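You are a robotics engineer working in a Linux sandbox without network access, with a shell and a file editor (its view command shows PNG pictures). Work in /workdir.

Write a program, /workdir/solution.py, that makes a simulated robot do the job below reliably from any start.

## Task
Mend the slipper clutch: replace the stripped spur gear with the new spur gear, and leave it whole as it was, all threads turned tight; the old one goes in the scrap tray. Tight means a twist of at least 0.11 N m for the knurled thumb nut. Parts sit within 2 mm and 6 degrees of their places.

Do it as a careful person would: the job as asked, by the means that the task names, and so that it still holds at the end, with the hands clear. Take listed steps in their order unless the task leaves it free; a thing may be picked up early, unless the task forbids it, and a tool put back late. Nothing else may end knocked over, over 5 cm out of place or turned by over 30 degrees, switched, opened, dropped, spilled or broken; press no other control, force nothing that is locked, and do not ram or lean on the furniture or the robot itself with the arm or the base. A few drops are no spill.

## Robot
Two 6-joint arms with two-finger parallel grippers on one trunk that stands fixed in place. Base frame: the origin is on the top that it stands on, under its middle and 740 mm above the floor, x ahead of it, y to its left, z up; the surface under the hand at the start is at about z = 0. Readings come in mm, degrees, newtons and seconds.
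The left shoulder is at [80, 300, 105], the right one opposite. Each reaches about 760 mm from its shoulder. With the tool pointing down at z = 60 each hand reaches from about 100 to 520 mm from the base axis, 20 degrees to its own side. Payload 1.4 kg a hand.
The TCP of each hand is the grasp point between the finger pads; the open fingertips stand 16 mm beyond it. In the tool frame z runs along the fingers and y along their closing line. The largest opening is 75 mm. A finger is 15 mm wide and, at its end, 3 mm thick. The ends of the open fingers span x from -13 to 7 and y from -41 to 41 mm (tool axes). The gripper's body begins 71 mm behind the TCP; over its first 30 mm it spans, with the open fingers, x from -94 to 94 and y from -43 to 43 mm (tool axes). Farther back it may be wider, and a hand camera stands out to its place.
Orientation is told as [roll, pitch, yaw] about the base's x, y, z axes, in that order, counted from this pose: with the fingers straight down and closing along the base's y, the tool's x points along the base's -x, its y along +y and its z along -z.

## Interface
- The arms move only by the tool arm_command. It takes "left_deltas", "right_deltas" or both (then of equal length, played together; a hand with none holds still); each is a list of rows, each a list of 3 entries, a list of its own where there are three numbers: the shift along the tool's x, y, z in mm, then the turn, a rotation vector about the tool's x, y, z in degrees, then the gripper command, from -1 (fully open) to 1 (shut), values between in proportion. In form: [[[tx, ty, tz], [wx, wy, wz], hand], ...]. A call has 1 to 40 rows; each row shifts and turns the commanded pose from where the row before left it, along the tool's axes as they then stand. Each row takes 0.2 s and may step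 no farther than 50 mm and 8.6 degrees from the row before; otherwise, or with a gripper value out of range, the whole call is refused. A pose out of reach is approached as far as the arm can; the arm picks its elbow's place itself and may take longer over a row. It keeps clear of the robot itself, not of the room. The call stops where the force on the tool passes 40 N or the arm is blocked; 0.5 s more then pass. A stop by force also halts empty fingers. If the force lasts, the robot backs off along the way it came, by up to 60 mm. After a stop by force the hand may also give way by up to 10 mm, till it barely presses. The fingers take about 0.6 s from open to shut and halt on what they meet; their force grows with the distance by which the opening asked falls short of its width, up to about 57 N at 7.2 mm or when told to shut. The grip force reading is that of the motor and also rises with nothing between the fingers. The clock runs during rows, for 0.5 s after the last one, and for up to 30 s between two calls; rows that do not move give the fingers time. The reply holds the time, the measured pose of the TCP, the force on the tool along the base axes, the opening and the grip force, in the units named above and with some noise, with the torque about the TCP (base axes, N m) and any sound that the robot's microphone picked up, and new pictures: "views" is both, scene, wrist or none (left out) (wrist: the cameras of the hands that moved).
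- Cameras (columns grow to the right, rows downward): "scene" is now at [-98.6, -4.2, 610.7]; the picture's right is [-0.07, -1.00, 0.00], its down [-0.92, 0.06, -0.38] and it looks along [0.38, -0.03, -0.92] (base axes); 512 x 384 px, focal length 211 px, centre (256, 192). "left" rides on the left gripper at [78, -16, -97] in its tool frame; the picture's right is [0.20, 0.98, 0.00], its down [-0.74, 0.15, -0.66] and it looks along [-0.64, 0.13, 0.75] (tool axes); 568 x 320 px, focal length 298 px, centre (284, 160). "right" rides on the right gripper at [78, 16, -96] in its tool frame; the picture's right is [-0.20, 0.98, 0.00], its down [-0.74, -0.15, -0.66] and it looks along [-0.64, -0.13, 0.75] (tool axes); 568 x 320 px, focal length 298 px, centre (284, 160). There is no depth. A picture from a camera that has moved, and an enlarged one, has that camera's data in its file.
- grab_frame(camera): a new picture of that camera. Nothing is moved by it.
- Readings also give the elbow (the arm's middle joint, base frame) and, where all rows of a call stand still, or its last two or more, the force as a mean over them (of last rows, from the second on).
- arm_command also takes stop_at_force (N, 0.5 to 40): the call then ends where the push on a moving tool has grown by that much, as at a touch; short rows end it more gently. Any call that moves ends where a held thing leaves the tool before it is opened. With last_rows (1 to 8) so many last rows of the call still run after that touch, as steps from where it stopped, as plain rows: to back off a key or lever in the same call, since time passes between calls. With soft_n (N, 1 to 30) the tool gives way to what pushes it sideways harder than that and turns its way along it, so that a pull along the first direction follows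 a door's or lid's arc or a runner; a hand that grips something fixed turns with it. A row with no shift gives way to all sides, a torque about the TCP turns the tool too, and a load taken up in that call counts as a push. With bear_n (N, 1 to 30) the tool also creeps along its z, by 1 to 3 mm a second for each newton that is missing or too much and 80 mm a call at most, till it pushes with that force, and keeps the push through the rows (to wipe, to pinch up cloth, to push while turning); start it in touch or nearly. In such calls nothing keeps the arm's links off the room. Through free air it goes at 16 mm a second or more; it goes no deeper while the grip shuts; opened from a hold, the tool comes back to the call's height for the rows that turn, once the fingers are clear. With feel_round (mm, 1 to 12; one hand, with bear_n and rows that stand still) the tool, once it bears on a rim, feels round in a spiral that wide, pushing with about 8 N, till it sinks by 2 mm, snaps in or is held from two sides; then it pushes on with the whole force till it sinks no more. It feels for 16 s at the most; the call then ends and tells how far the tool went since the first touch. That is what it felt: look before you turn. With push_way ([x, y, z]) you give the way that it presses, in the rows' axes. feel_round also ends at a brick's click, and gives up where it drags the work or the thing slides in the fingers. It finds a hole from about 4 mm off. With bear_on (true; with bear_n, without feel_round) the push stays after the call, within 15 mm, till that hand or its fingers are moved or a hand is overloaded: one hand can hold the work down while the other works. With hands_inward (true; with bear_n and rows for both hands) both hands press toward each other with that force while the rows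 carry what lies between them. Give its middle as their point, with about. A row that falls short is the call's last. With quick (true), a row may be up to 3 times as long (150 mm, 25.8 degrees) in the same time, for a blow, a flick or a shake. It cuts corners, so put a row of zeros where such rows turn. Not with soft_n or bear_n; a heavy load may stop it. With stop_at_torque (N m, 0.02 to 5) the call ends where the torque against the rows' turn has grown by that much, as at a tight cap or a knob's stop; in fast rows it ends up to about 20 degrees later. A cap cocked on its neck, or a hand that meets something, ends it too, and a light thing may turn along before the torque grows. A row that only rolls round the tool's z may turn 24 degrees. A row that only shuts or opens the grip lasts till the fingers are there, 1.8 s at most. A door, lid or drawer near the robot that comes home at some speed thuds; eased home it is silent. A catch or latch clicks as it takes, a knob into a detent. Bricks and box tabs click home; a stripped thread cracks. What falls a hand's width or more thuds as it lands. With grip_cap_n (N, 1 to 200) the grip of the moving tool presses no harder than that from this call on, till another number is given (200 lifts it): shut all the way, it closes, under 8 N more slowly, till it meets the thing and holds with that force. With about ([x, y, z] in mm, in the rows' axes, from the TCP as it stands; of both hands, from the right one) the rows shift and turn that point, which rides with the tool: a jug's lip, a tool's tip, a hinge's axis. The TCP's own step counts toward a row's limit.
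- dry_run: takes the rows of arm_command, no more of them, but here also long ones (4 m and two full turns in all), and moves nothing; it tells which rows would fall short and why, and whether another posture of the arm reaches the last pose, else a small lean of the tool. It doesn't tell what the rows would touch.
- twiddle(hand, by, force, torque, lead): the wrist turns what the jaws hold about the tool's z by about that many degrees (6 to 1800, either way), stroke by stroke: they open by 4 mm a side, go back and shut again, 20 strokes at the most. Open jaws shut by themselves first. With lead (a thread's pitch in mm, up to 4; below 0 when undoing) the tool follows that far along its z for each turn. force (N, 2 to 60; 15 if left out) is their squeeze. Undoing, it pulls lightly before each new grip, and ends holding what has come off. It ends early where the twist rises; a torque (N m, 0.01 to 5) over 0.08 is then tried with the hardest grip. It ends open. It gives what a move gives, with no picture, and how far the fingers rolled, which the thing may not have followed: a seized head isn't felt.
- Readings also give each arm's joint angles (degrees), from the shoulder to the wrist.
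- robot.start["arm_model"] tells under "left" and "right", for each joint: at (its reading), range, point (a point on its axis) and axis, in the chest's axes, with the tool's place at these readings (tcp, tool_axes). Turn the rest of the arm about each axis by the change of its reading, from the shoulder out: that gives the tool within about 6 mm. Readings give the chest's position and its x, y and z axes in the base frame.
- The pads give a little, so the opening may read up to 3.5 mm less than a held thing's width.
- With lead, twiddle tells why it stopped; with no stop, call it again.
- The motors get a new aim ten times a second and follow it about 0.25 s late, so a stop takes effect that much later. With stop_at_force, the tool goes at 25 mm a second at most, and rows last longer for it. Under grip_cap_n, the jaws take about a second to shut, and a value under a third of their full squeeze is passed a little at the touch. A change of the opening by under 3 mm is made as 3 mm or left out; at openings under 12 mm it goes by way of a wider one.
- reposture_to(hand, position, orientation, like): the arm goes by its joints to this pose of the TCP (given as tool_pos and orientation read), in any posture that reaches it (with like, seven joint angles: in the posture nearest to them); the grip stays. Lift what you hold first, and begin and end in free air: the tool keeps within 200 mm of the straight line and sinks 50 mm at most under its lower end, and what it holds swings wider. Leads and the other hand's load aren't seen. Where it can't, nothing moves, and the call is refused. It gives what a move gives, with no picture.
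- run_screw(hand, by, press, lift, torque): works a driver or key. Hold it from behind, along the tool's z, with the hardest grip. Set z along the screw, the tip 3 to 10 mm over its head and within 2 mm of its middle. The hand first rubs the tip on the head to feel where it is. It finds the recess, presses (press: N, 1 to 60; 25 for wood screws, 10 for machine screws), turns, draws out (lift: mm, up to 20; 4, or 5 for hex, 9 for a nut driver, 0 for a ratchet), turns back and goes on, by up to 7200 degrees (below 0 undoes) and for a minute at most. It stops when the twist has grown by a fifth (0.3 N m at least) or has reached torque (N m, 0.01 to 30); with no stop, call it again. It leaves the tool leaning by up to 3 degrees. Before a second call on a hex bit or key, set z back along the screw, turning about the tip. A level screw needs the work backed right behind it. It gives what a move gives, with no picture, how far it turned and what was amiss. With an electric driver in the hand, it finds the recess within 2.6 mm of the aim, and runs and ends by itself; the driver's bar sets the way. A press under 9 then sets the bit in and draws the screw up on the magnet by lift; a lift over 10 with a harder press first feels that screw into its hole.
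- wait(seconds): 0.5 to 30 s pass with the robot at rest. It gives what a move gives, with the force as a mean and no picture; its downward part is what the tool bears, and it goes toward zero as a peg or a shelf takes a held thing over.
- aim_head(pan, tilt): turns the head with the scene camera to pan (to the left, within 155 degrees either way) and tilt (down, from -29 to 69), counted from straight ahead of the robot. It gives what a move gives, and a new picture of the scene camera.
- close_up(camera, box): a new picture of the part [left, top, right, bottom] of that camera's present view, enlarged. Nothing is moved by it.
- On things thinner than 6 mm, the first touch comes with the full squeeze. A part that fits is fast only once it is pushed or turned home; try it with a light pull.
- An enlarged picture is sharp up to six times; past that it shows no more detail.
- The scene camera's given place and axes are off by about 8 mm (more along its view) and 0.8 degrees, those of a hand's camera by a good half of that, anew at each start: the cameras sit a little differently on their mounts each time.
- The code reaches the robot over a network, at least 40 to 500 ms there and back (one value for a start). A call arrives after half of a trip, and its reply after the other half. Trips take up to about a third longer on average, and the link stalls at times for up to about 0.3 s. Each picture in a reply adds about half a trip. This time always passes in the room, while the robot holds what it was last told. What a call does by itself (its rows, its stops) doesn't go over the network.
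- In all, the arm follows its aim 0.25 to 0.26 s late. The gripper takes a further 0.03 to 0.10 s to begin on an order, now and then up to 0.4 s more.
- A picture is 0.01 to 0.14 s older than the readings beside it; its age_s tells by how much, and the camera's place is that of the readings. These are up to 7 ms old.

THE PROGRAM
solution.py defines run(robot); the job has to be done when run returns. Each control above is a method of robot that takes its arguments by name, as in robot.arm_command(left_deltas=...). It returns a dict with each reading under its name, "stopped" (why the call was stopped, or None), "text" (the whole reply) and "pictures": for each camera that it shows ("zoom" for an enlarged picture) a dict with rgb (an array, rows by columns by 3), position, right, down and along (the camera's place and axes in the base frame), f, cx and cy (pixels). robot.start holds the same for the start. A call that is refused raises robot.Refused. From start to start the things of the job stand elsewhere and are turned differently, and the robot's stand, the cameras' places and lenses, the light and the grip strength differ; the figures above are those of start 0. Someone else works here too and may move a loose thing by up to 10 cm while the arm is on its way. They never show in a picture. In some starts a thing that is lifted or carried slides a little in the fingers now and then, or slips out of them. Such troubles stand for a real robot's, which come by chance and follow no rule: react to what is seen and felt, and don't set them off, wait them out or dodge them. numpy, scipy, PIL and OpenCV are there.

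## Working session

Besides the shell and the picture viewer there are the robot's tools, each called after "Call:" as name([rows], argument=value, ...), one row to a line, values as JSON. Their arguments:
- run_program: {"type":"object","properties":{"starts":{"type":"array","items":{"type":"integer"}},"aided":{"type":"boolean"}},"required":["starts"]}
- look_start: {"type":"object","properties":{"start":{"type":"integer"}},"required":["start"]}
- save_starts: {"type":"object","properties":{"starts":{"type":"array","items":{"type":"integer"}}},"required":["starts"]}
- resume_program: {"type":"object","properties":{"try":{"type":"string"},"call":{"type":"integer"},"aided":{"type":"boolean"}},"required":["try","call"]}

Start 0 reads:
clock: 0.0
left_tool_pos: [399.4, 298.3, 117.8]
left_orientation: [-0.2, -0.5, 0.2]
left_ft_force: [0.2, -0.1, 0.2]
left_ft_torque: [0.01, 0.02, -0.02]
left_gripper_width: 75.1
left_finger_force: 0.0
left_joint angles: [0.2, 24.6, 0.0, 76.1, 78.8, 89.8, 0.4]
left_elbow: [189.9, 300.0, 345.0]
right_tool_pos: [307.0, -299.2, 130.8]
right_orientation: [-0.1, 0.0, -0.2]
right_ft_force: [0.2, 0.3, -0.7]
right_ft_torque: [0.01, 0.0, -0.01]
right_gripper_width: 75.1
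right_finger_force: 0.1
right_joint angles: [0.2, 4.1, 0.0, 99.1, 76.8, 90.1, 0.4]
right_elbow: [99.0, -299.9, 367.9]
chest position: [-0.1, -0.1, 105.0]
chest axes: [[1.0, 0.0, 0.0], [0.0, 1.0, 0.0], [0.0, 0.0, 1.0]]
head pan, tilt: [-3.9, 67.5]
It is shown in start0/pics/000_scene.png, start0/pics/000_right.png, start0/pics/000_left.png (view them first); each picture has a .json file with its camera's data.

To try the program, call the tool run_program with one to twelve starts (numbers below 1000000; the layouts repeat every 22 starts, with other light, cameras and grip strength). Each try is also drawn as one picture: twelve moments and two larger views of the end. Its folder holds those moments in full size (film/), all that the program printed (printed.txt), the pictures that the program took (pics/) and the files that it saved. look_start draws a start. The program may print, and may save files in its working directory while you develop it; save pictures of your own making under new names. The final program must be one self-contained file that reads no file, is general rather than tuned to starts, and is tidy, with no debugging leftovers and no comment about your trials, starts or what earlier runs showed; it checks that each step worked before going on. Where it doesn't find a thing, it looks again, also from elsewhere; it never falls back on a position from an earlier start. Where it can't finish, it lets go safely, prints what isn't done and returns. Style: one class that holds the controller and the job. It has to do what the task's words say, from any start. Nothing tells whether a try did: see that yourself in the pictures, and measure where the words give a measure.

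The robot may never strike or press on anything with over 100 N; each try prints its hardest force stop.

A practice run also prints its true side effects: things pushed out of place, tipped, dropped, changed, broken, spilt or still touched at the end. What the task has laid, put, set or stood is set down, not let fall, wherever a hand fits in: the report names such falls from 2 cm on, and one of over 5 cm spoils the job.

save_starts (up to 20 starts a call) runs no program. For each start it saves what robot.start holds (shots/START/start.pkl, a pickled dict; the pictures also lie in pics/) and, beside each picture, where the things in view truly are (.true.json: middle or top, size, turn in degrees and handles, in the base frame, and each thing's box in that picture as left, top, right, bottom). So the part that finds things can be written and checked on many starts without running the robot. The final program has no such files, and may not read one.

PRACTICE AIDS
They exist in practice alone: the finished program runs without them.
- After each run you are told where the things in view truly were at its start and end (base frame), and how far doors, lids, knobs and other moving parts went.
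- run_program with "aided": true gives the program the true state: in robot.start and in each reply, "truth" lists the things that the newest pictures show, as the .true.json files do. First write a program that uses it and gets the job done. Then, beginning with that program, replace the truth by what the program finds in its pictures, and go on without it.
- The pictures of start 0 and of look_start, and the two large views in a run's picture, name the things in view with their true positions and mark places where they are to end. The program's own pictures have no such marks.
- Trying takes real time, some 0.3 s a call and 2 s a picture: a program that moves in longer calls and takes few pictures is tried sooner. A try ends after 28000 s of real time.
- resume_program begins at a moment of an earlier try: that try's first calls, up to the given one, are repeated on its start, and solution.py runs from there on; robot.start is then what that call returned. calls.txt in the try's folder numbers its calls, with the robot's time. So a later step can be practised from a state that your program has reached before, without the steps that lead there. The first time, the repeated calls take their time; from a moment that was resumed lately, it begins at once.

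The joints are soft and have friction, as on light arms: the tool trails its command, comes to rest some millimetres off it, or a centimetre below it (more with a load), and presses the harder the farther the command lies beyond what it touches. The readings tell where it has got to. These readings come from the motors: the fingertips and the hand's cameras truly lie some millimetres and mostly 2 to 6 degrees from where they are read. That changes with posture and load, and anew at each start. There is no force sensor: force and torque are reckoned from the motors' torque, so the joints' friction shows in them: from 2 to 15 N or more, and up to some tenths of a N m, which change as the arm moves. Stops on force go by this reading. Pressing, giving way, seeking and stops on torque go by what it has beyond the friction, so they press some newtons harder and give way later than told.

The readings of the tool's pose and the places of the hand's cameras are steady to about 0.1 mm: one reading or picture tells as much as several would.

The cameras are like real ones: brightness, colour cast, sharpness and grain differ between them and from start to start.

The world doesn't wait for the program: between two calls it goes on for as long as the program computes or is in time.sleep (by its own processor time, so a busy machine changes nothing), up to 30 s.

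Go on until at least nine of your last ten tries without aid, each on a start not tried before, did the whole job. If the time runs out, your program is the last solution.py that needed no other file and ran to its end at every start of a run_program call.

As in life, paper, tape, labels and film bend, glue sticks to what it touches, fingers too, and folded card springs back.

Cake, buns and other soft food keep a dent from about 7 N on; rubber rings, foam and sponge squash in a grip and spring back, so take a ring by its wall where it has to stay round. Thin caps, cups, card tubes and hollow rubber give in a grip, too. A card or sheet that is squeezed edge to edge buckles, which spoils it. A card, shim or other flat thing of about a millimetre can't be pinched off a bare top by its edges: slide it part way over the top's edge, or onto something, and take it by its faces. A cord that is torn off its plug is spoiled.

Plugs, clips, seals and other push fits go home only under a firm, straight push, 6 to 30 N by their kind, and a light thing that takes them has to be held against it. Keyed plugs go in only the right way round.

```bash
cd /workdir; ls -laR . | head -50; cat start0/pics/*.json; nproc; python3 -V
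```

```text
.:
total 16
drwxr-xr-x  4 agent agent 4096 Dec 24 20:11 .
drwxr-xr-x 22 root  root  4096 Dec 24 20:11 ..
drwxr-xr-x  2 agent agent 4096 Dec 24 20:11 pics
drwxr-xr-x  3 agent agent 4096 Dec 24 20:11 start0

./pics:
total 8
drwxr-xr-x 2 agent agent 4096 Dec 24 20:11 .
drwxr-xr-x 4 agent agent 4096 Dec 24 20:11 ..

./start0:
total 12
drwxr-xr-x 3 agent agent 4096 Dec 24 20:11 .
drwxr-xr-x 4 agent agent 4096 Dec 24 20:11 ..
drwxr-xr-x 2 agent agent 4096 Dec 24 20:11 pics

./start0/pics:
total 668
drwxr-xr-x 2 agent agent   4096 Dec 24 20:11 .
drwxr-xr-x 3 agent agent   4096 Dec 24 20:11 ..
-rw-r--r-- 1 agent agent    193 Jan  1  1970 000_left.json
-rw-r--r-- 1 agent agent 198024 Jan  1  1970 000_left.png
-rw-r--r-- 1 agent agent    197 Jan  1  1970 000_right.json
-rw-r--r-- 1 agent agent 207622 Jan  1  1970 000_right.png
-rw-r--r-- 1 agent agent    195 Jan  1  1970 000_scene.json
-rw-r--r-- 1 agent agent 250355 Jan  1  1970 000_scene.png
{"position": [320.1, 282.1, 213.3], "right": [-0.2057, 0.9786, -0.0029], "down": [0.7336, 0.1562, 0.6614], "along": [0.6476, 0.1339, -0.75], "f": 297.5, "cx": 284.0, "cy": 160.0, "age_s": 0.03}{"position": [229.1, -282.9, 227.4], "right": [0.2067, 0.9784, -0.0007], "down": [0.7391, -0.1557, 0.6554], "along": [0.6411, -0.136, -0.7553], "f": 297.5, "cx": 284.0, "cy": 160.0, "age_s": 0.046}{"position": [-98.6, -4.2, 610.7], "right": [-0.0675, -0.9977, 0.0], "down": [-0.9218, 0.0624, -0.3826], "along": [0.3817, -0.0258, -0.9239], "f": 211.3, "cx": 256.0, "cy": 192.0, "age_s": 0.015}2
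Python 3.13.15
```

View /workdir/start0/pics/000_scene.png

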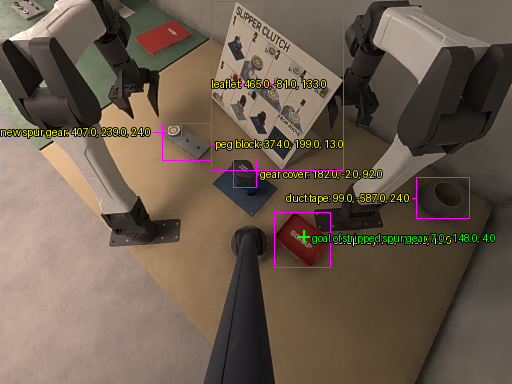

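View /workdir/start0/pics/000_right.png

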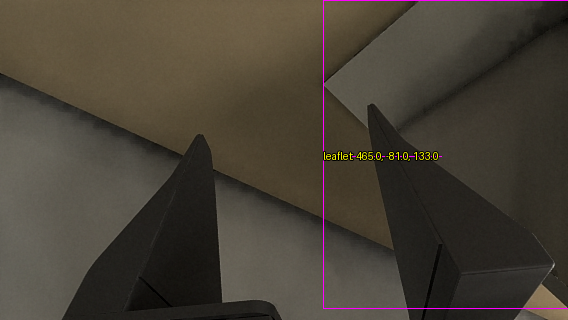

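View /workdir/start0/pics/000_left.png

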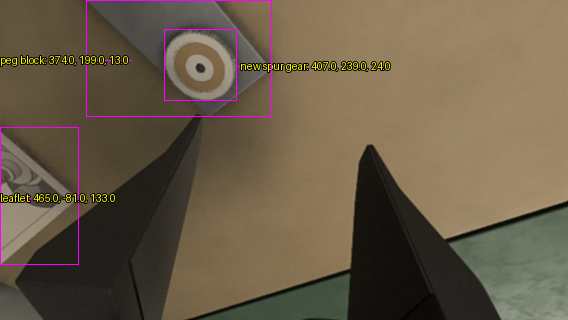

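Call:
save_starts(starts=[0,1,2,3,4,5,6,7,8,9,10,11,12,13,14,15,16,17,18,19])

```text
shots/0: start.pkl, pics/000_scene.true.json, pics/000_right.true.json, pics/000_left.true.json
shots/1: start.pkl, pics/000_scene.true.json, pics/000_right.true.json, pics/000_left.true.json
shots/2: start.pkl, pics/000_scene.true.json, pics/000_right.true.json, pics/000_left.true.json
shots/3: start.pkl, pics/000_scene.true.json, pics/000_right.true.json, pics/000_left.true.json
shots/4: start.pkl, pics/000_scene.true.json, pics/000_right.true.json, pics/000_left.true.json
shots/5: start.pkl, pics/000_scene.true.json, pics/000_right.true.json, pics/000_left.true.json
shots/6: start.pkl, pics/000_scene.true.json, pics/000_right.true.json, pics/000_left.true.json
shots/7: start.pkl, pics/000_scene.true.json, pics/000_right.true.json, pics/000_left.true.json
shots/8: start.pkl, pics/000_scene.true.json, pics/000_right.true.json, pics/000_left.true.json
shots/9: start.pkl, pics/000_scene.true.json, pics/000_right.true.json, pics/000_left.true.json
shots/10: start.pkl, pics/000_scene.true.json, pics/000_right.true.json, pics/000_left.true.json
shots/11: start.pkl, pics/000_scene.true.json, pics/000_right.true.json, pics/000_left.true.json
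shots/12: start.pkl, pics/000_scene.true.json, pics/000_right.true.json, pics/000_left.true.json
shots/13: start.pkl, pics/000_scene.true.json, pics/000_right.true.json, pics/000_left.true.json
shots/14: start.pkl, pics/000_scene.true.json, pics/000_right.true.json, pics/000_left.true.json
shots/15: start.pkl, pics/000_scene.true.json, pics/000_right.true.json, pics/000_left.true.json
shots/16: start.pkl, pics/000_scene.true.json, pics/000_right.true.json, pics/000_left.true.json
shots/17: start.pkl, pics/000_scene.true.json, pics/000_right.true.json, pics/000_left.true.json
shots/18: start.pkl, pics/000_scene.true.json, pics/000_right.true.json, pics/000_left.true.json
shots/19: start.pkl, pics/000_scene.true.json, pics/000_right.true.json, pics/000_left.true.json
```

Call:
save_starts(starts=[20,21,22,23,24,25])

```text
shots/20: start.pkl, pics/000_scene.true.json, pics/000_right.true.json, pics/000_left.true.json
shots/21: start.pkl, pics/000_scene.true.json, pics/000_right.true.json, pics/000_left.true.json
shots/22: start.pkl, pics/000_scene.true.json, pics/000_right.true.json, pics/000_left.true.json
shots/23: start.pkl, pics/000_scene.true.json, pics/000_right.true.json, pics/000_left.true.json
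shots/24: start.pkl, pics/000_scene.true.json, pics/000_right.true.json, pics/000_left.true.json
shots/25: start.pkl, pics/000_scene.true.json, pics/000_right.true.json, pics/000_left.true.json
```

```bash
cd /workdir; ls shots/0 shots/0/pics; cat shots/0/pics/*.true.json; python3 -c "
import pickle, pprint
d=pickle.load(open('shots/0/start.pkl','rb'))
for k,v in d.items():
    if k=='pictures':
        for c,p in v.items(): print(c,{a:(b if a!='rgb' else b.shape) for a,b in p.items()})
    else: print(k); pprint.pprint(v,width=160)
"; pip list 2>/dev/null
```

```text
shots/0:
pics
start.pkl

shots/0/pics:
000_left.json
000_left.png
000_left.true.json
000_right.json
000_right.png
000_right.true.json
000_scene.json
000_scene.png
000_scene.true.json
{"time_s": 0.0, "things": [{"name": "new spur gear", "centre": [407.0, 239.0, 24.0], "size": [43.0, 43.0, 8.0], "yaw": -129.0, "tilt": 0, "foot_top_z": [20.0, 28.0], "box": [164, 29, 236, 100]}, {"name": "gear cover", "centre": [182.0, -2.0, 92.0], "size": [68.0, 53.0, 58.0], "yaw": -135.0, "tilt": 0, "foot_top_z": [63.0, 121.0]}, {"name": "scrap tray", "top": [7.0, -148.0, 4.0], "size": [124.0, 94.0], "yaw": -135.0}, {"name": "peg block", "centre": [374.0, 199.0, 13.0], "size": [170.0, 64.0, 25.0], "yaw": -129.0, "tilt": 0, "foot_top_z": [0.0, 25.0], "box": [86, 0, 271, 116]}, {"name": "leaflet", "centre": [465.0, -81.0, 133.0], "size": [420.0, 193.0, 265.0], "yaw": -146.0, "tilt": 0, "foot_top_z": [0.0, 265.0], "box": [0, 127, 78, 264]}, {"name": "scrap tray", "centre": [7.0, -148.0, 13.0], "size": [130.0, 100.0, 25.0], "yaw": -135.0, "tilt": 0, "foot_top_z": [0.0, 25.0]}, {"name": "duct tape", "centre": [99.0, -587.0, 24.0], "size": [115.0, 115.0, 48.0], "yaw": -135.0, "tilt": 0, "foot_top_z": [0.0, 48.0]}]}{"time_s": 0.0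, "things": [{"name": "new spur gear", "centre": [407.0, 239.0, 24.0], "size": [43.0, 43.0, 8.0], "yaw": -129.0, "tilt": 0, "foot_top_z": [20.0, 28.0]}, {"name": "gear cover", "centre": [182.0, -2.0, 92.0], "size": [68.0, 53.0, 58.0], "yaw": -135.0, "tilt": 0, "foot_top_z": [63.0, 121.0]}, {"name": "scrap tray", "top": [7.0, -148.0, 4.0], "size": [124.0, 94.0], "yaw": -135.0}, {"name": "peg block", "centre": [374.0, 199.0, 13.0], "size": [170.0, 64.0, 25.0], "yaw": -129.0, "tilt": 0, "foot_top_z": [0.0, 25.0]}, {"name": "leaflet", "centre": [465.0, -81.0, 133.0], "size": [420.0, 193.0, 265.0], "yaw": -146.0, "tilt": 0, "foot_top_z": [0.0, 265.0], "box": [323, 0, 568, 308]}, {"name": "scrap tray", "centre": [7.0, -148.0, 13.0], "size": [130.0, 100.0, 25.0], "yaw": -135.0, "tilt": 0, "foot_top_z": [0.0, 25.0]}, {"name": "duct tape", "centre": [99.0, -587.0, 24.0], "size": [115.0, 115.0, 48.0], "yaw": -135.0, "tilt": 0, "foot_top_z": [0.0, 48.0]}]}{"time_s": 0.0, "things": [{"name": "new spur gear", "centre": [407.0, 239.0, 24.0], "size": [43.0, 43.0, 8.0], "yaw": -129.0, "tilt": 0, "foot_top_z": [20.0, 28.0], "box": [167, 125, 181, 137]}, {"name": "gear cover", "centre": [182.0, -2.0, 92.0], "size": [68.0, 53.0, 58.0], "yaw": -135.0, "tilt": 0, "foot_top_z": [63.0, 121.0], "box": [233, 159, 256, 187]}, {"name": "scrap tray", "top": [7.0, -148.0, 4.0], "size": [124.0, 94.0], "yaw": -135.0}, {"name": "peg block", "centre": [374.0, 199.0, 13.0], "size": [170.0, 64.0, 25.0], "yaw": -129.0, "tilt": 0, "foot_top_z": [0.0, 25.0], "box": [162, 123, 211, 160]}, {"name": "leaflet", "centre": [465.0, -81.0, 133.0], "size": [420.0, 193.0, 265.0], "yaw": -146.0, "tilt": 0, "foot_top_z": [0.0, 265.0], "box": [211, 1, 343, 170]}, {"name": "scrap tray", "centre": [7.0, -148.0, 13.0], "size":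 [130.0, 100.0, 25.0], "yaw": -135.0, "tilt": 0, "foot_top_z": [0.0, 25.0], "box": [274, 212, 330, 267]}, {"name": "duct tape", "centre": [99.0, -587.0, 24.0], "size": [115.0, 115.0, 48.0], "yaw": -135.0, "tilt": 0, "foot_top_z": [0.0, 48.0], "box": [416, 177, 469, 218]}]}stopped
None
text
('clock: 0.0\n'
 'left_tool_pos: [399.4, 298.3, 117.8]\n'
 'left_orientation: [-0.2, -0.5, 0.2]\n'
 'left_ft_force: [0.2, -0.1, 0.2]\n'
 'left_ft_torque: [0.01, 0.02, -0.02]\n'
 'left_gripper_width: 75.1\n'
 'left_finger_force: 0.0\n'
 'left_joint angles: [0.2, 24.6, 0.0, 76.1, 78.8, 89.8, 0.4]\n'
 'left_elbow: [189.9, 300.0, 345.0]\n'
 'right_tool_pos: [307.0, -299.2, 130.8]\n'
 'right_orientation: [-0.1, 0.0, -0.2]\n'
 'right_ft_force: [0.2, 0.3, -0.7]\n'
 'right_ft_torque: [0.01, 0.0, -0.01]\n'
 'right_gripper_width: 75.1\n'
 'right_finger_force: 0.1\n'
 'right_joint angles: [0.2, 4.1, 0.0, 99.1, 76.8, 90.1, 0.4]\n'
 'right_elbow: [99.0, -299.9, 367.9]\n'
 'chest position: [-0.1, -0.1, 105.0]\n'
 'chest axes: [[1.0, 0.0, 0.0], [0.0, 1.0, 0.0], [0.0, 0.0, 1.0]]\n'
 'head pan, tilt: [-3.9, 67.5]')
clock
0.0
left_tool_pos
[399.4, 298.3, 117.8]
left_orientation
[-0.2, -0.5, 0.2]
left_ft_force
[0.2, -0.1, 0.2]
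left_ft_torque
[0.01, 0.02, -0.02]
left_gripper_width
75.1
left_finger_force
0.0
left_joint angles
[0.2, 24.6, 0.0, 76.1, 78.8, 89.8, 0.4]
left_elbow
[189.9, 300.0, 345.0]
right_tool_pos
[307.0, -299.2, 130.8]
right_orientation
[-0.1, 0.0, -0.2]
right_ft_force
[0.2, 0.3, -0.7]
right_ft_torque
[0.01, 0.0, -0.01]
right_gripper_width
75.1
right_finger_force
0.1
right_joint angles
[0.2, 4.1, 0.0, 99.1, 76.8, 90.1, 0.4]
right_elbow
[99.0, -299.9, 367.9]
chest position
[-0.1, -0.1, 105.0]
chest axes
[[1.0, 0.0, 0.0], [0.0, 1.0, 0.0], [0.0, 0.0, 1.0]]
head pan, tilt
[-3.9, 67.5]
scene {'position': array([-98.6,  -4.2, 610.7]), 'right': array([-0.0675, -0.9977,  0.    ]), 'down': array([-0.9218,  0.0624, -0.3826]), 'along': array([ 0.3817, -0.0258, -0.9239]), 'f': 211.3, 'cx': 256.0, 'cy': 192.0, 'age_s': 0.015, 'rgb': (384, 512, 3)}
right {'position': array([ 229.1, -282.9,  227.4]), 'right': array([ 2.067e-01,  9.784e-01, -7.000e-04]), 'down': array([ 0.7391, -0.1557,  0.6554]), 'along': array([ 0.6411, -0.136 , -0.7553]), 'f': 297.5, 'cx': 284.0, 'cy': 160.0, 'age_s': 0.046, 'rgb': (320, 568, 3)}
left {'position': array([320.1, 282.1, 213.3]), 'right': array([-0.2057,  0.9786, -0.0029]), 'down': array([0.7336, 0.1562, 0.6614]), 'along': array([ 0.6476,  0.1339, -0.75  ]), 'f': 297.5, 'cx': 284.0, 'cy': 160.0, 'age_s': 0.03, 'rgb': (320, 568, 3)}
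arm_model
{'left': {'at': [0.17, 24.57, 0.0, 76.14, 78.83, 89.82, 0.36],
          'axis': [[0.0, 0.0, -1.0], [0.003, 1.0, 0.0], [0.0, 0.0, 0.0], [0.003, 1.0, 0.0], [0.003, 1.0, 0.0], [1.0, -0.003, 0.0081], [-0.0081, 0.0032, 1.0]],
          'point': [[60.0, 300.0, -40.9],
                    [80.0, 299.9, 0.0],
                    [80.0, 299.9, 0.0],
                    [189.8, 299.6, 240.1],
                    [441.6, 298.8, 253.6],
                    [481.7, 298.7, 179.9],
                    [442.5, 298.7, 144.3]],
          'range': [[-148.0, 173.0], [-88.0, 118.0], [0.0, 0.0], [2.0, 175.0], [-88.0, 88.0], [2.0, 178.0], [-118.0, 118.0]],
          'slides': [False, False, False, False, False, False, False],
          'tcp': [399.6, 298.2, 12.9],
          'tool_axes': [[-1.0, -0.0032, -0.0081], [-0.0032, 1.0, -0.0033], [0.0081, -0.0032, -1.0]]},
 'right': {'at': [0.22, 4.09, 0.0, 99.08, 76.85, 90.12, 0.43],
           'axis': [[0.0, 0.0, 1.0],
                    [-0.0038, 1.0, 0.0],
                    [0.0, 0.0, 0.0],
                    [-0.0038, 1.0, 0.0],
                    [-0.0038, 1.0, 0.0],
                    [-1.0, -0.0038, 0.0004],
                    [-0.0004, -0.0021, -1.0]],
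           'point': [[60.0, -300.0, -40.9],
                     [80.0, -299.9, 0.0],
                     [80.0, -299.9, 0.0],
                     [98.8, -299.8, 263.4],
                     [351.1, -298.9, 265.9],
                     [390.5, -298.8, 191.9],
                     [351.0, -299.0, 156.6]],
           'range': [[-148.0, 173.0], [-88.0, 118.0], [0.0, 0.0], [2.0, 175.0], [-88.0, 88.0], [2.0, 178.0], [-118.0, 118.0]],
           'slides': [False, False, False, False, False, False, False],
           'tcp': [307.0, -299.1, 25.7],
           'tool_axes': [[-1.0, 0.0037, 0.0004], [0.0037, 1.0, -0.0021], [-0.0004, -0.0021, -1.0]]}}
```

```bash
cd /workdir; python3 -c "
import json,pickle
for s in range(26):
    t=json.load(open(f'shots/{s}/pics/000_scene.true.json'))
    d=pickle.load(open(f'shots/{s}/start.pkl','rb'))
    print('---',s, d['left_tool_pos'],d['right_tool_pos'],d['head pan, tilt'],d['chest position'], d['pictures']['scene']['position'], d['pictures']['scene']['f'], d['pictures']['left']['f'])
    for th in t['things']:
        if 'centre' in th: print('   ',th['name'],th['centre'],th['size'],th['yaw'], 'box' in th)
"; python3 -c "import cv2,scipy,numpy;print(cv2.__version__,scipy.__version__,numpy.__version__)"; python3 -c "import matplotlib"; python3 -c "import torch"; python3 -c "import sklearn"; free -g; which gcc g++
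```

```text
--- 0 [399.4, 298.3, 117.8] [307.0, -299.2, 130.8] [-3.9, 67.5] [-0.1, -0.1, 105.0] [-98.6  -4.2 610.7] 211.3 297.5
    new spur gear [407.0, 239.0, 24.0] [43.0, 43.0, 8.0] -129.0 True
    gear cover [182.0, -2.0, 92.0] [68.0, 53.0, 58.0] -135.0 True
    peg block [374.0, 199.0, 13.0] [170.0, 64.0, 25.0] -129.0 True
    leaflet [465.0, -81.0, 133.0] [420.0, 193.0, 265.0] -146.0 True
    scrap tray [7.0, -148.0, 13.0] [130.0, 100.0, 25.0] -135.0 True
    duct tape [99.0, -587.0, 24.0] [115.0, 115.0, 48.0] -135.0 True
--- 1 [306.5, 297.9, 139.9] [399.0, -298.0, 130.9] [-11.7, 64.8] [-0.2, -0.1, 105.1] [-96.  -13.3 613.8] 255.8 297.5
    new spur gear [60.0, -106.0, 24.0] [43.0, 43.0, 8.0] -39.0 True
    gear cover [320.0, -136.0, 92.0] [68.0, 53.0, 58.0] -45.0 True
    scrap tray [467.0, -311.0, 13.0] [130.0, 100.0, 25.0] -45.0 True
    leaflet [509.0, 35.0, 133.0] [420.0, 193.0, 265.0] -48.0 True
    peg block [101.0, -139.0, 13.0] [170.0, 64.0, 25.0] -39.0 True
--- 2 [388.1, 220.0, 135.1] [398.5, -297.8, 131.1] [-23.4, 50.6] [0.0, -0.1, 105.1] [-83.8 -33.  632.1] 243.9 297.5
    new spur gear [182.0, 7.0, 24.0] [43.0, 43.0, 8.0] -82.0 True
    gear cover [320.0, -207.0, 92.0] [68.0, 53.0, 58.0] -45.0 True
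    scrap tray [467.0, -382.0, 13.0] [130.0, 100.0, 25.0] -45.0 True
    leaflet [534.0, -76.0, 133.0] [420.0, 193.0, 265.0] -37.0 True
    peg block [189.0, -45.0, 13.0] [170.0, 64.0, 25.0] -82.0 True
--- 3 [307.3, 298.0, 131.0] [399.1, -298.2, 130.7] [-10.2, 57.4] [0.1, 0.0, 104.9] [-85.9 -13.4 622.9] 232.2 297.5
    new spur gear [107.0, 29.0, 24.0] [43.0, 43.0, 8.0] -35.0 True
    gear cover [355.0, -171.0, 92.0] [68.0, 53.0, 58.0] -45.0 True
    scrap tray [502.0, -346.0, 13.0] [130.0, 100.0, 25.0] -45.0 True
    leaflet [505.0, -9.0, 133.0] [420.0, 193.0, 265.0] -54.0 True
    peg block [149.0, -1.0, 13.0] [170.0, 64.0, 25.0] -35.0 True
    notebook [14.0, 615.0, 7.0] [155.0, 210.0, 13.0] -53.0 True
--- 4 [388.2, 219.6, 131.8] [397.6, -297.8, 131.0] [1.2, 59.5] [0.1, -0.0, 105.0] [-87.5   1.4 620.1] 191.2 297.5
    new spur gear [143.0, 166.0, 24.0] [43.0, 43.0, 8.0] -83.0 True
    gear cover [284.0, -101.0, 92.0] [68.0, 53.0, 58.0] -45.0 True
    scrap tray [431.0, -276.0, 13.0] [130.0, 100.0, 25.0] -45.0 True
    leaflet [551.0, -6.0, 133.0] [420.0, 193.0, 265.0] -38.0 True
    peg block [150.0, 114.0, 13.0] [170.0, 64.0, 25.0] -83.0 True
--- 5 [398.2, 297.8, 133.0] [308.3, -298.4, 130.5] [11.5, 68.8] [-0.0, -0.0, 104.9] [-101.5   11.9  609.4] 193.1 297.5
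    new spur gear [165.0, 243.0, 24.0] [43.0, 43.0, 8.0] -127.0 True
    gear cover [182.0, -2.0, 92.0] [68.0, 53.0, 58.0] -135.0 True
    leaflet [419.0, -44.0, 133.0] [420.0, 193.0, 265.0] -137.0 True
    peg block [134.0, 201.0, 13.0] [170.0, 64.0, 25.0] -127.0 True
    scrap tray [7.0, -148.0, 13.0] [130.0, 100.0, 25.0] -135.0 True
    duct tape [99.0, -587.0, 24.0] [115.0, 115.0, 48.0] -135.0 True
--- 6 [388.1, 219.7, 133.1] [397.9, -297.9, 131.1] [-34.8, 61.9] [-0.1, -0.1, 104.8] [-103.   -39.6  617.2] 221.8 297.5
    new spur gear [123.0, 60.0, 24.0] [43.0, 43.0, 8.0] -38.0 True
    gear cover [284.0, -171.0, 92.0] [68.0, 53.0, 58.0] -45.0 True
    scrap tray [431.0, -346.0, 13.0] [130.0, 100.0, 25.0] -45.0 True
    leaflet [472.0, 39.0, 133.0] [420.0, 193.0, 265.0] -29.0 True
    peg block [164.0, 28.0, 13.0] [170.0, 64.0, 25.0] -38.0 True
--- 7 [387.4, 219.6, 140.7] [398.8, -297.9, 130.7] [-18.0, 51.1] [0.0, 0.0, 105.1] [-81.5 -25.5 631.6] 265.2 297.5
    new spur gear [173.0, 27.0, 24.0] [43.0, 43.0, 8.0] -73.0 True
    gear cover [355.0, -171.0, 92.0] [68.0, 53.0, 58.0] -45.0 True
    scrap tray [502.0, -346.0, 13.0] [130.0, 100.0, 25.0] -45.0 True
    leaflet [507.0, -7.0, 133.0] [420.0, 193.0, 265.0] -40.0 True
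    peg block [188.0, -23.0, 13.0] [170.0, 64.0, 25.0] -73.0 True
--- 8 [386.9, 220.2, 144.4] [398.5, -298.0, 130.9] [-13.4, 60.2] [0.0, 0.0, 104.9] [-90.3 -16.6 619.2] 199.3 297.5
    new spur gear [84.0, -123.0, 24.0] [43.0, 43.0, 8.0] -57.0 True
    gear cover [355.0, -171.0, 92.0] [68.0, 53.0, 58.0] -45.0 True
    scrap tray [502.0, -346.0, 13.0] [130.0, 100.0, 25.0] -45.0 True
    leaflet [490.0, -3.0, 133.0] [420.0, 193.0, 265.0] -48.0 True
    peg block [112.0, -166.0, 13.0] [170.0, 64.0, 25.0] -57.0 True
--- 9 [306.6, 297.8, 134.1] [397.1, -298.2, 131.3] [-39.8, 64.4] [0.0, -0.0, 105.0] [-109.3  -42.3  614.3] 213.7 297.5
    new spur gear [127.0, -76.0, 24.0] [43.0, 43.0, 8.0] -79.0 True
    gear cover [355.0, -171.0, 92.0] [68.0, 53.0, 58.0] -45.0 True
    scrap tray [502.0, -346.0, 13.0] [130.0, 100.0, 25.0] -45.0 True
    peg block [138.0, -127.0, 13.0] [170.0, 64.0, 25.0] -79.0 True
    leaflet [561.0, 26.0, 133.0] [420.0, 193.0, 265.0] -53.0 True
--- 10 [305.8, 297.9, 131.3] [399.0, -297.9, 130.5] [-26.9, 51.3] [-0.1, -0.0, 105.2] [-86.6 -37.3 631.2] 234.6 297.5
    new spur gear [145.0, -181.0, 24.0] [43.0, 43.0, 8.0] -63.0 True
    gear cover [355.0, -171.0, 92.0] [68.0, 53.0, 58.0] -45.0 True
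    scrap tray [502.0, -346.0, 13.0] [130.0, 100.0, 25.0] -45.0 True
    peg block [168.0, -227.0, 13.0] [170.0, 64.0, 25.0] -63.0 True
    leaflet [497.0, -14.0, 133.0] [420.0, 193.0, 265.0] -63.0 True
--- 11 [399.9, 297.9, 114.4] [306.1, -297.9, 180.6] [-3.7, 69.9] [-0.0, -0.0, 105.2] [-102.1   -3.8  608.2] 243.6 297.5
    new spur gear [298.0, 213.0, 24.0] [43.0, 43.0, 8.0] -172.0 True
    gear cover [182.0, -2.0, 92.0] [68.0, 53.0, 58.0] -135.0 True
    peg block [246.0, 206.0, 13.0] [170.0, 64.0, 25.0] -172.0 True
    leaflet [424.0, -103.0, 133.0] [420.0, 193.0, 265.0] -116.0 True
    scrap tray [7.0, -148.0, 13.0] [130.0, 100.0, 25.0] -135.0 True
    duct tape [99.0, -587.0, 24.0] [115.0, 115.0, 48.0] -135.0 True
--- 12 [388.9, 218.9, 132.5] [397.0, -297.8, 131.5] [-17.3, 60.1] [-0.0, -0.1, 105.1] [-91.4 -21.3 619.4] 259.0 297.5
    new spur gear [56.0, -126.0, 24.0] [43.0, 43.0, 8.0] -35.0 True
    gear cover [320.0, -207.0, 92.0] [68.0, 53.0, 58.0] -45.0 True
    scrap tray [467.0, -382.0, 13.0] [130.0, 100.0, 25.0] -45.0 True
    leaflet [592.0, -110.0, 133.0] [420.0, 193.0, 265.0] -52.0 True
    peg block [98.0, -156.0, 13.0] [170.0, 64.0, 25.0] -35.0 True
--- 13 [389.8, 219.1, 131.0] [398.5, -298.1, 130.7] [-28.2, 64.3] [-0.0, -0.0, 104.9] [-101.8  -31.2  614.2] 202.7 297.5
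    new spur gear [186.0, 41.0, 24.0] [43.0, 43.0, 8.0] -76.0 True
    gear cover [320.0, -207.0, 92.0] [68.0, 53.0, 58.0] -45.0 True
    scrap tray [467.0, -382.0, 13.0] [130.0, 100.0, 25.0] -45.0 True
    leaflet [564.0, -51.0, 133.0] [420.0, 193.0, 265.0] -39.0 True
    peg block [198.0, -10.0, 13.0] [170.0, 64.0, 25.0] -76.0 True
--- 14 [386.4, 220.0, 144.6] [398.8, -298.1, 131.0] [-23.8, 57.3] [0.1, -0.0, 105.1] [-91.2 -30.4 622.9] 250.9 297.5
    new spur gear [177.0, 37.0, 24.0] [43.0, 43.0, 8.0] -38.0 True
    gear cover [355.0, -171.0, 92.0] [68.0, 53.0, 58.0] -45.0 True
    scrap tray [502.0, -346.0, 13.0] [130.0, 100.0, 25.0] -45.0 True
    peg block [218.0, 5.0, 13.0] [170.0, 64.0, 25.0] -38.0 True
    leaflet [590.0, -23.0, 133.0] [420.0, 193.0, 265.0] -26.0 True
--- 15 [306.9, 297.8, 134.2] [398.1, -297.9, 130.9] [-1.2, 53.0] [0.1, -0.0, 105.2] [-79.6  -1.7 628.8] 213.7 297.5
    new spur gear [177.0, 50.0, 24.0] [43.0, 43.0, 8.0] -23.0 True
    gear cover [355.0, -171.0, 92.0] [68.0, 53.0, 58.0] -45.0 True
    scrap tray [502.0, -346.0, 13.0] [130.0, 100.0, 25.0] -45.0 True
    peg block [224.0, 30.0, 13.0] [170.0, 64.0, 25.0] -23.0 True
    leaflet [534.0, 62.0, 133.0] [420.0, 193.0, 265.0] -52.0 True
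--- 16 [397.0, 297.7, 144.2] [307.0, -298.2, 180.8] [1.5, 65.5] [-0.1, 0.0, 105.0] [-95.6   1.7 613. ] 202.1 297.5
    new spur gear [413.0, 194.0, 24.0] [43.0, 43.0, 8.0] -119.0 True
    gear cover [182.0, -2.0, 92.0] [68.0, 53.0, 58.0] -135.0 True
    peg block [387.0, 148.0, 13.0] [170.0, 64.0, 25.0] -119.0 True
    leaflet [443.0, -119.0, 133.0] [420.0, 193.0, 265.0] -123.0 True
    scrap tray [7.0, -148.0, 13.0] [130.0, 100.0, 25.0] -135.0 True
    duct tape [99.0, -587.0, 24.0] [115.0, 115.0, 48.0] -135.0 True
--- 17 [387.4, 219.9, 143.7] [398.7, -298.0, 130.6] [-16.8, 54.8] [0.1, -0.2, 105.0] [-85.  -22.6 626.3] 231.0 297.5
    new spur gear [100.0, -146.0, 24.0] [43.0, 43.0, 8.0] -59.0 True
    gear cover [355.0, -171.0, 92.0] [68.0, 53.0, 58.0] -45.0 True
    scrap tray [502.0, -346.0, 13.0] [130.0, 100.0, 25.0] -45.0 True
    leaflet [514.0, -2.0, 133.0] [420.0, 193.0, 265.0] -35.0 True
    peg block [127.0, -190.0, 13.0] [170.0, 64.0, 25.0] -59.0 True
--- 18 [398.0, 297.7, 138.4] [398.5, -298.6, 181.1] [0.3, 69.2] [0.1, -0.1, 105.1] [-1.010e+02  3.000e-01  6.089e+02] 204.5 297.5
    new spur gear [318.0, 243.0, 24.0] [43.0, 43.0, 8.0] -155.0 True
    gear cover [182.0, -2.0, 92.0] [68.0, 53.0, 58.0] -135.0 True
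    peg block [271.0, 221.0, 13.0] [170.0, 64.0, 25.0] -155.0 True
    leaflet [453.0, -72.0, 133.0] [420.0, 193.0, 265.0] -132.0 True
    duct tape [99.0, -587.0, 24.0] [115.0, 115.0, 48.0] -135.0 True
--- 19 [298.3, 242.4, 147.2] [397.5, -298.0, 129.6] [-36.2, 60.2] [-0.1, 0.1, 105.0] [-102.2  -42.3  619.2] 193.9 297.5
    new spur gear [136.0, 75.0, 24.0] [43.0, 43.0, 8.0] -42.0 True
    gear cover [284.0, -171.0, 92.0] [68.0, 53.0, 58.0] -45.0 True
    scrap tray [431.0, -346.0, 13.0] [130.0, 100.0, 25.0] -45.0 True
    peg block [175.0, 40.0, 13.0] [170.0, 64.0, 25.0] -42.0 True
    leaflet [517.0, -6.0, 133.0] [420.0, 193.0, 265.0] -54.0 True
--- 20 [307.8, 297.9, 124.1] [400.2, -297.6, 131.0] [-43.2, 54.2] [-0.1, 0.1, 105.1] [-102.3  -54.1  627.1] 211.2 297.5
    new spur gear [147.0, -172.0, 24.0] [43.0, 43.0, 8.0] -73.0 True
    gear cover [355.0, -171.0, 92.0] [68.0, 53.0, 58.0] -45.0 True
    scrap tray [502.0, -346.0, 13.0] [130.0, 100.0, 25.0] -45.0 True
    peg block [163.0, -222.0, 13.0] [170.0, 64.0, 25.0] -73.0 True
    leaflet [552.0, 54.0, 133.0] [420.0, 193.0, 265.0] -40.0 True
--- 21 [398.7, 297.8, 125.0] [307.3, -298.2, 130.7] [-13.5, 68.8] [0.1, -0.2, 105.0] [-102.   -14.   609.4] 198.8 297.5
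    new spur gear [154.0, 241.0, 24.0] [43.0, 43.0, 8.0] -98.0 True
    gear cover [182.0, -2.0, 92.0] [68.0, 53.0, 58.0] -135.0 True
    leaflet [435.0, -72.0, 133.0] [420.0, 193.0, 265.0] -147.0 True
    peg block [147.0, 189.0, 13.0] [170.0, 64.0, 25.0] -98.0 True
    scrap tray [7.0, -148.0, 13.0] [130.0, 100.0, 25.0] -135.0 True
    duct tape [99.0, -587.0, 24.0] [115.0, 115.0, 48.0] -135.0 True
--- 22 [399.3, 297.8, 117.8] [307.0, -298.9, 130.6] [-10.0, 63.9] [0.0, 0.1, 105.2] [-94.3 -11.6 614.8] 204.6 297.5
    new spur gear [407.0, 239.0, 24.0] [43.0, 43.0, 8.0] -129.0 True
    gear cover [182.0, -2.0, 92.0] [68.0, 53.0, 58.0] -135.0 True
    peg block [374.0, 199.0, 13.0] [170.0, 64.0, 25.0] -129.0 True
    leaflet [465.0, -81.0, 133.0] [420.0, 193.0, 265.0] -146.0 True
    scrap tray [7.0, -148.0, 13.0] [130.0, 100.0, 25.0] -135.0 True
    duct tape [99.0, -587.0, 24.0] [115.0, 115.0, 48.0] -135.0 True
--- 23 [306.5, 298.1, 139.8] [398.8, -298.0, 130.9] [-10.4, 60.1] [-0.0, 0.1, 105.1] [-89.4 -13.  619.3] 233.8 297.5
    new spur gear [60.0, -106.0, 24.0] [43.0, 43.0, 8.0] -39.0 True
    gear cover [320.0, -136.0, 92.0] [68.0, 53.0, 58.0] -45.0 True
    scrap tray [467.0, -311.0, 13.0] [130.0, 100.0, 25.0] -45.0 True
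    leaflet [509.0, 35.0, 133.0] [420.0, 193.0, 265.0] -48.0 True
    peg block [101.0, -139.0, 13.0] [170.0, 64.0, 25.0] -39.0 True
--- 24 [388.1, 219.7, 135.2] [398.6, -297.8, 130.6] [-16.0, 56.4] [-0.0, -0.0, 104.9] [-86.6 -21.1 624.1] 190.7 297.5
    new spur gear [182.0, 7.0, 24.0] [43.0, 43.0, 8.0] -82.0 True
    gear cover [320.0, -207.0, 92.0] [68.0, 53.0, 58.0] -45.0 True
    scrap tray [467.0, -382.0, 13.0] [130.0, 100.0, 25.0] -45.0 True
    leaflet [534.0, -76.0, 133.0] [420.0, 193.0, 265.0] -37.0 True
    peg block [189.0, -45.0, 13.0] [170.0, 64.0, 25.0] -82.0 True
--- 25 [307.4, 298.2, 131.2] [398.9, -298.3, 130.8] [-26.2, 60.1] [0.1, -0.3, 105.1] [-95.5 -31.6 619.3] 262.1 297.5
    new spur gear [107.0, 29.0, 24.0] [43.0, 43.0, 8.0] -35.0 True
    gear cover [355.0, -171.0, 92.0] [68.0, 53.0, 58.0] -45.0 True
    scrap tray [502.0, -346.0, 13.0] [130.0, 100.0, 25.0] -45.0 True
    leaflet [505.0, -9.0, 133.0] [420.0, 193.0, 265.0] -54.0 True
    peg block [149.0, -1.0, 13.0] [170.0, 64.0, 25.0] -35.0 True
4.12.0 1.16.1 2.3.5
               total        used        free      shared  buff/cache   available
Mem:               3           0           3           0           0           3
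Swap:              0           0           0Traceback (most recent call last):
  File "<string>", line 1, in <module>
    import matplotlib
ModuleNotFoundError: No module named 'matplotlib'
Traceback (most recent call last):
  File "<string>", line 1, in <module>
    import torch
ModuleNotFoundError: No module named 'torch'
Traceback (most recent call last):
  File "<string>", line 1, in <module>
    import sklearn
ModuleNotFoundError: No module named 'sklearn'
which: no gcc in (/usr/local/sbin:/usr/local/bin:/usr/sbin:/usr/bin:/sbin:/bin)
which: no g++ in (/usr/local/sbin:/usr/local/bin:/usr/sbin:/usr/bin:/sbin:/bin)
```

```bash
cd /workdir; mkdir -p tmp; python3 -c "
import pickle,numpy as np,cv2
for k in range(2):
    ims=[]
    for s in range(k*12,k*12+12):
        d=pickle.load(open(f'shots/{s}/start.pkl','rb'))
        im=d['pictures']['scene']['rgb'][:,:,::-1].copy()
        cv2.putText(im,str(s),(5,375),0,1,(0,255,255),2)
        ims.append(im)
    cv2.imwrite(f'tmp/m{k}.png',np.vstack([np.hstack(ims[i*4:i*4+4]) for i in range(3)]))
"
```

```text
(no output)
```

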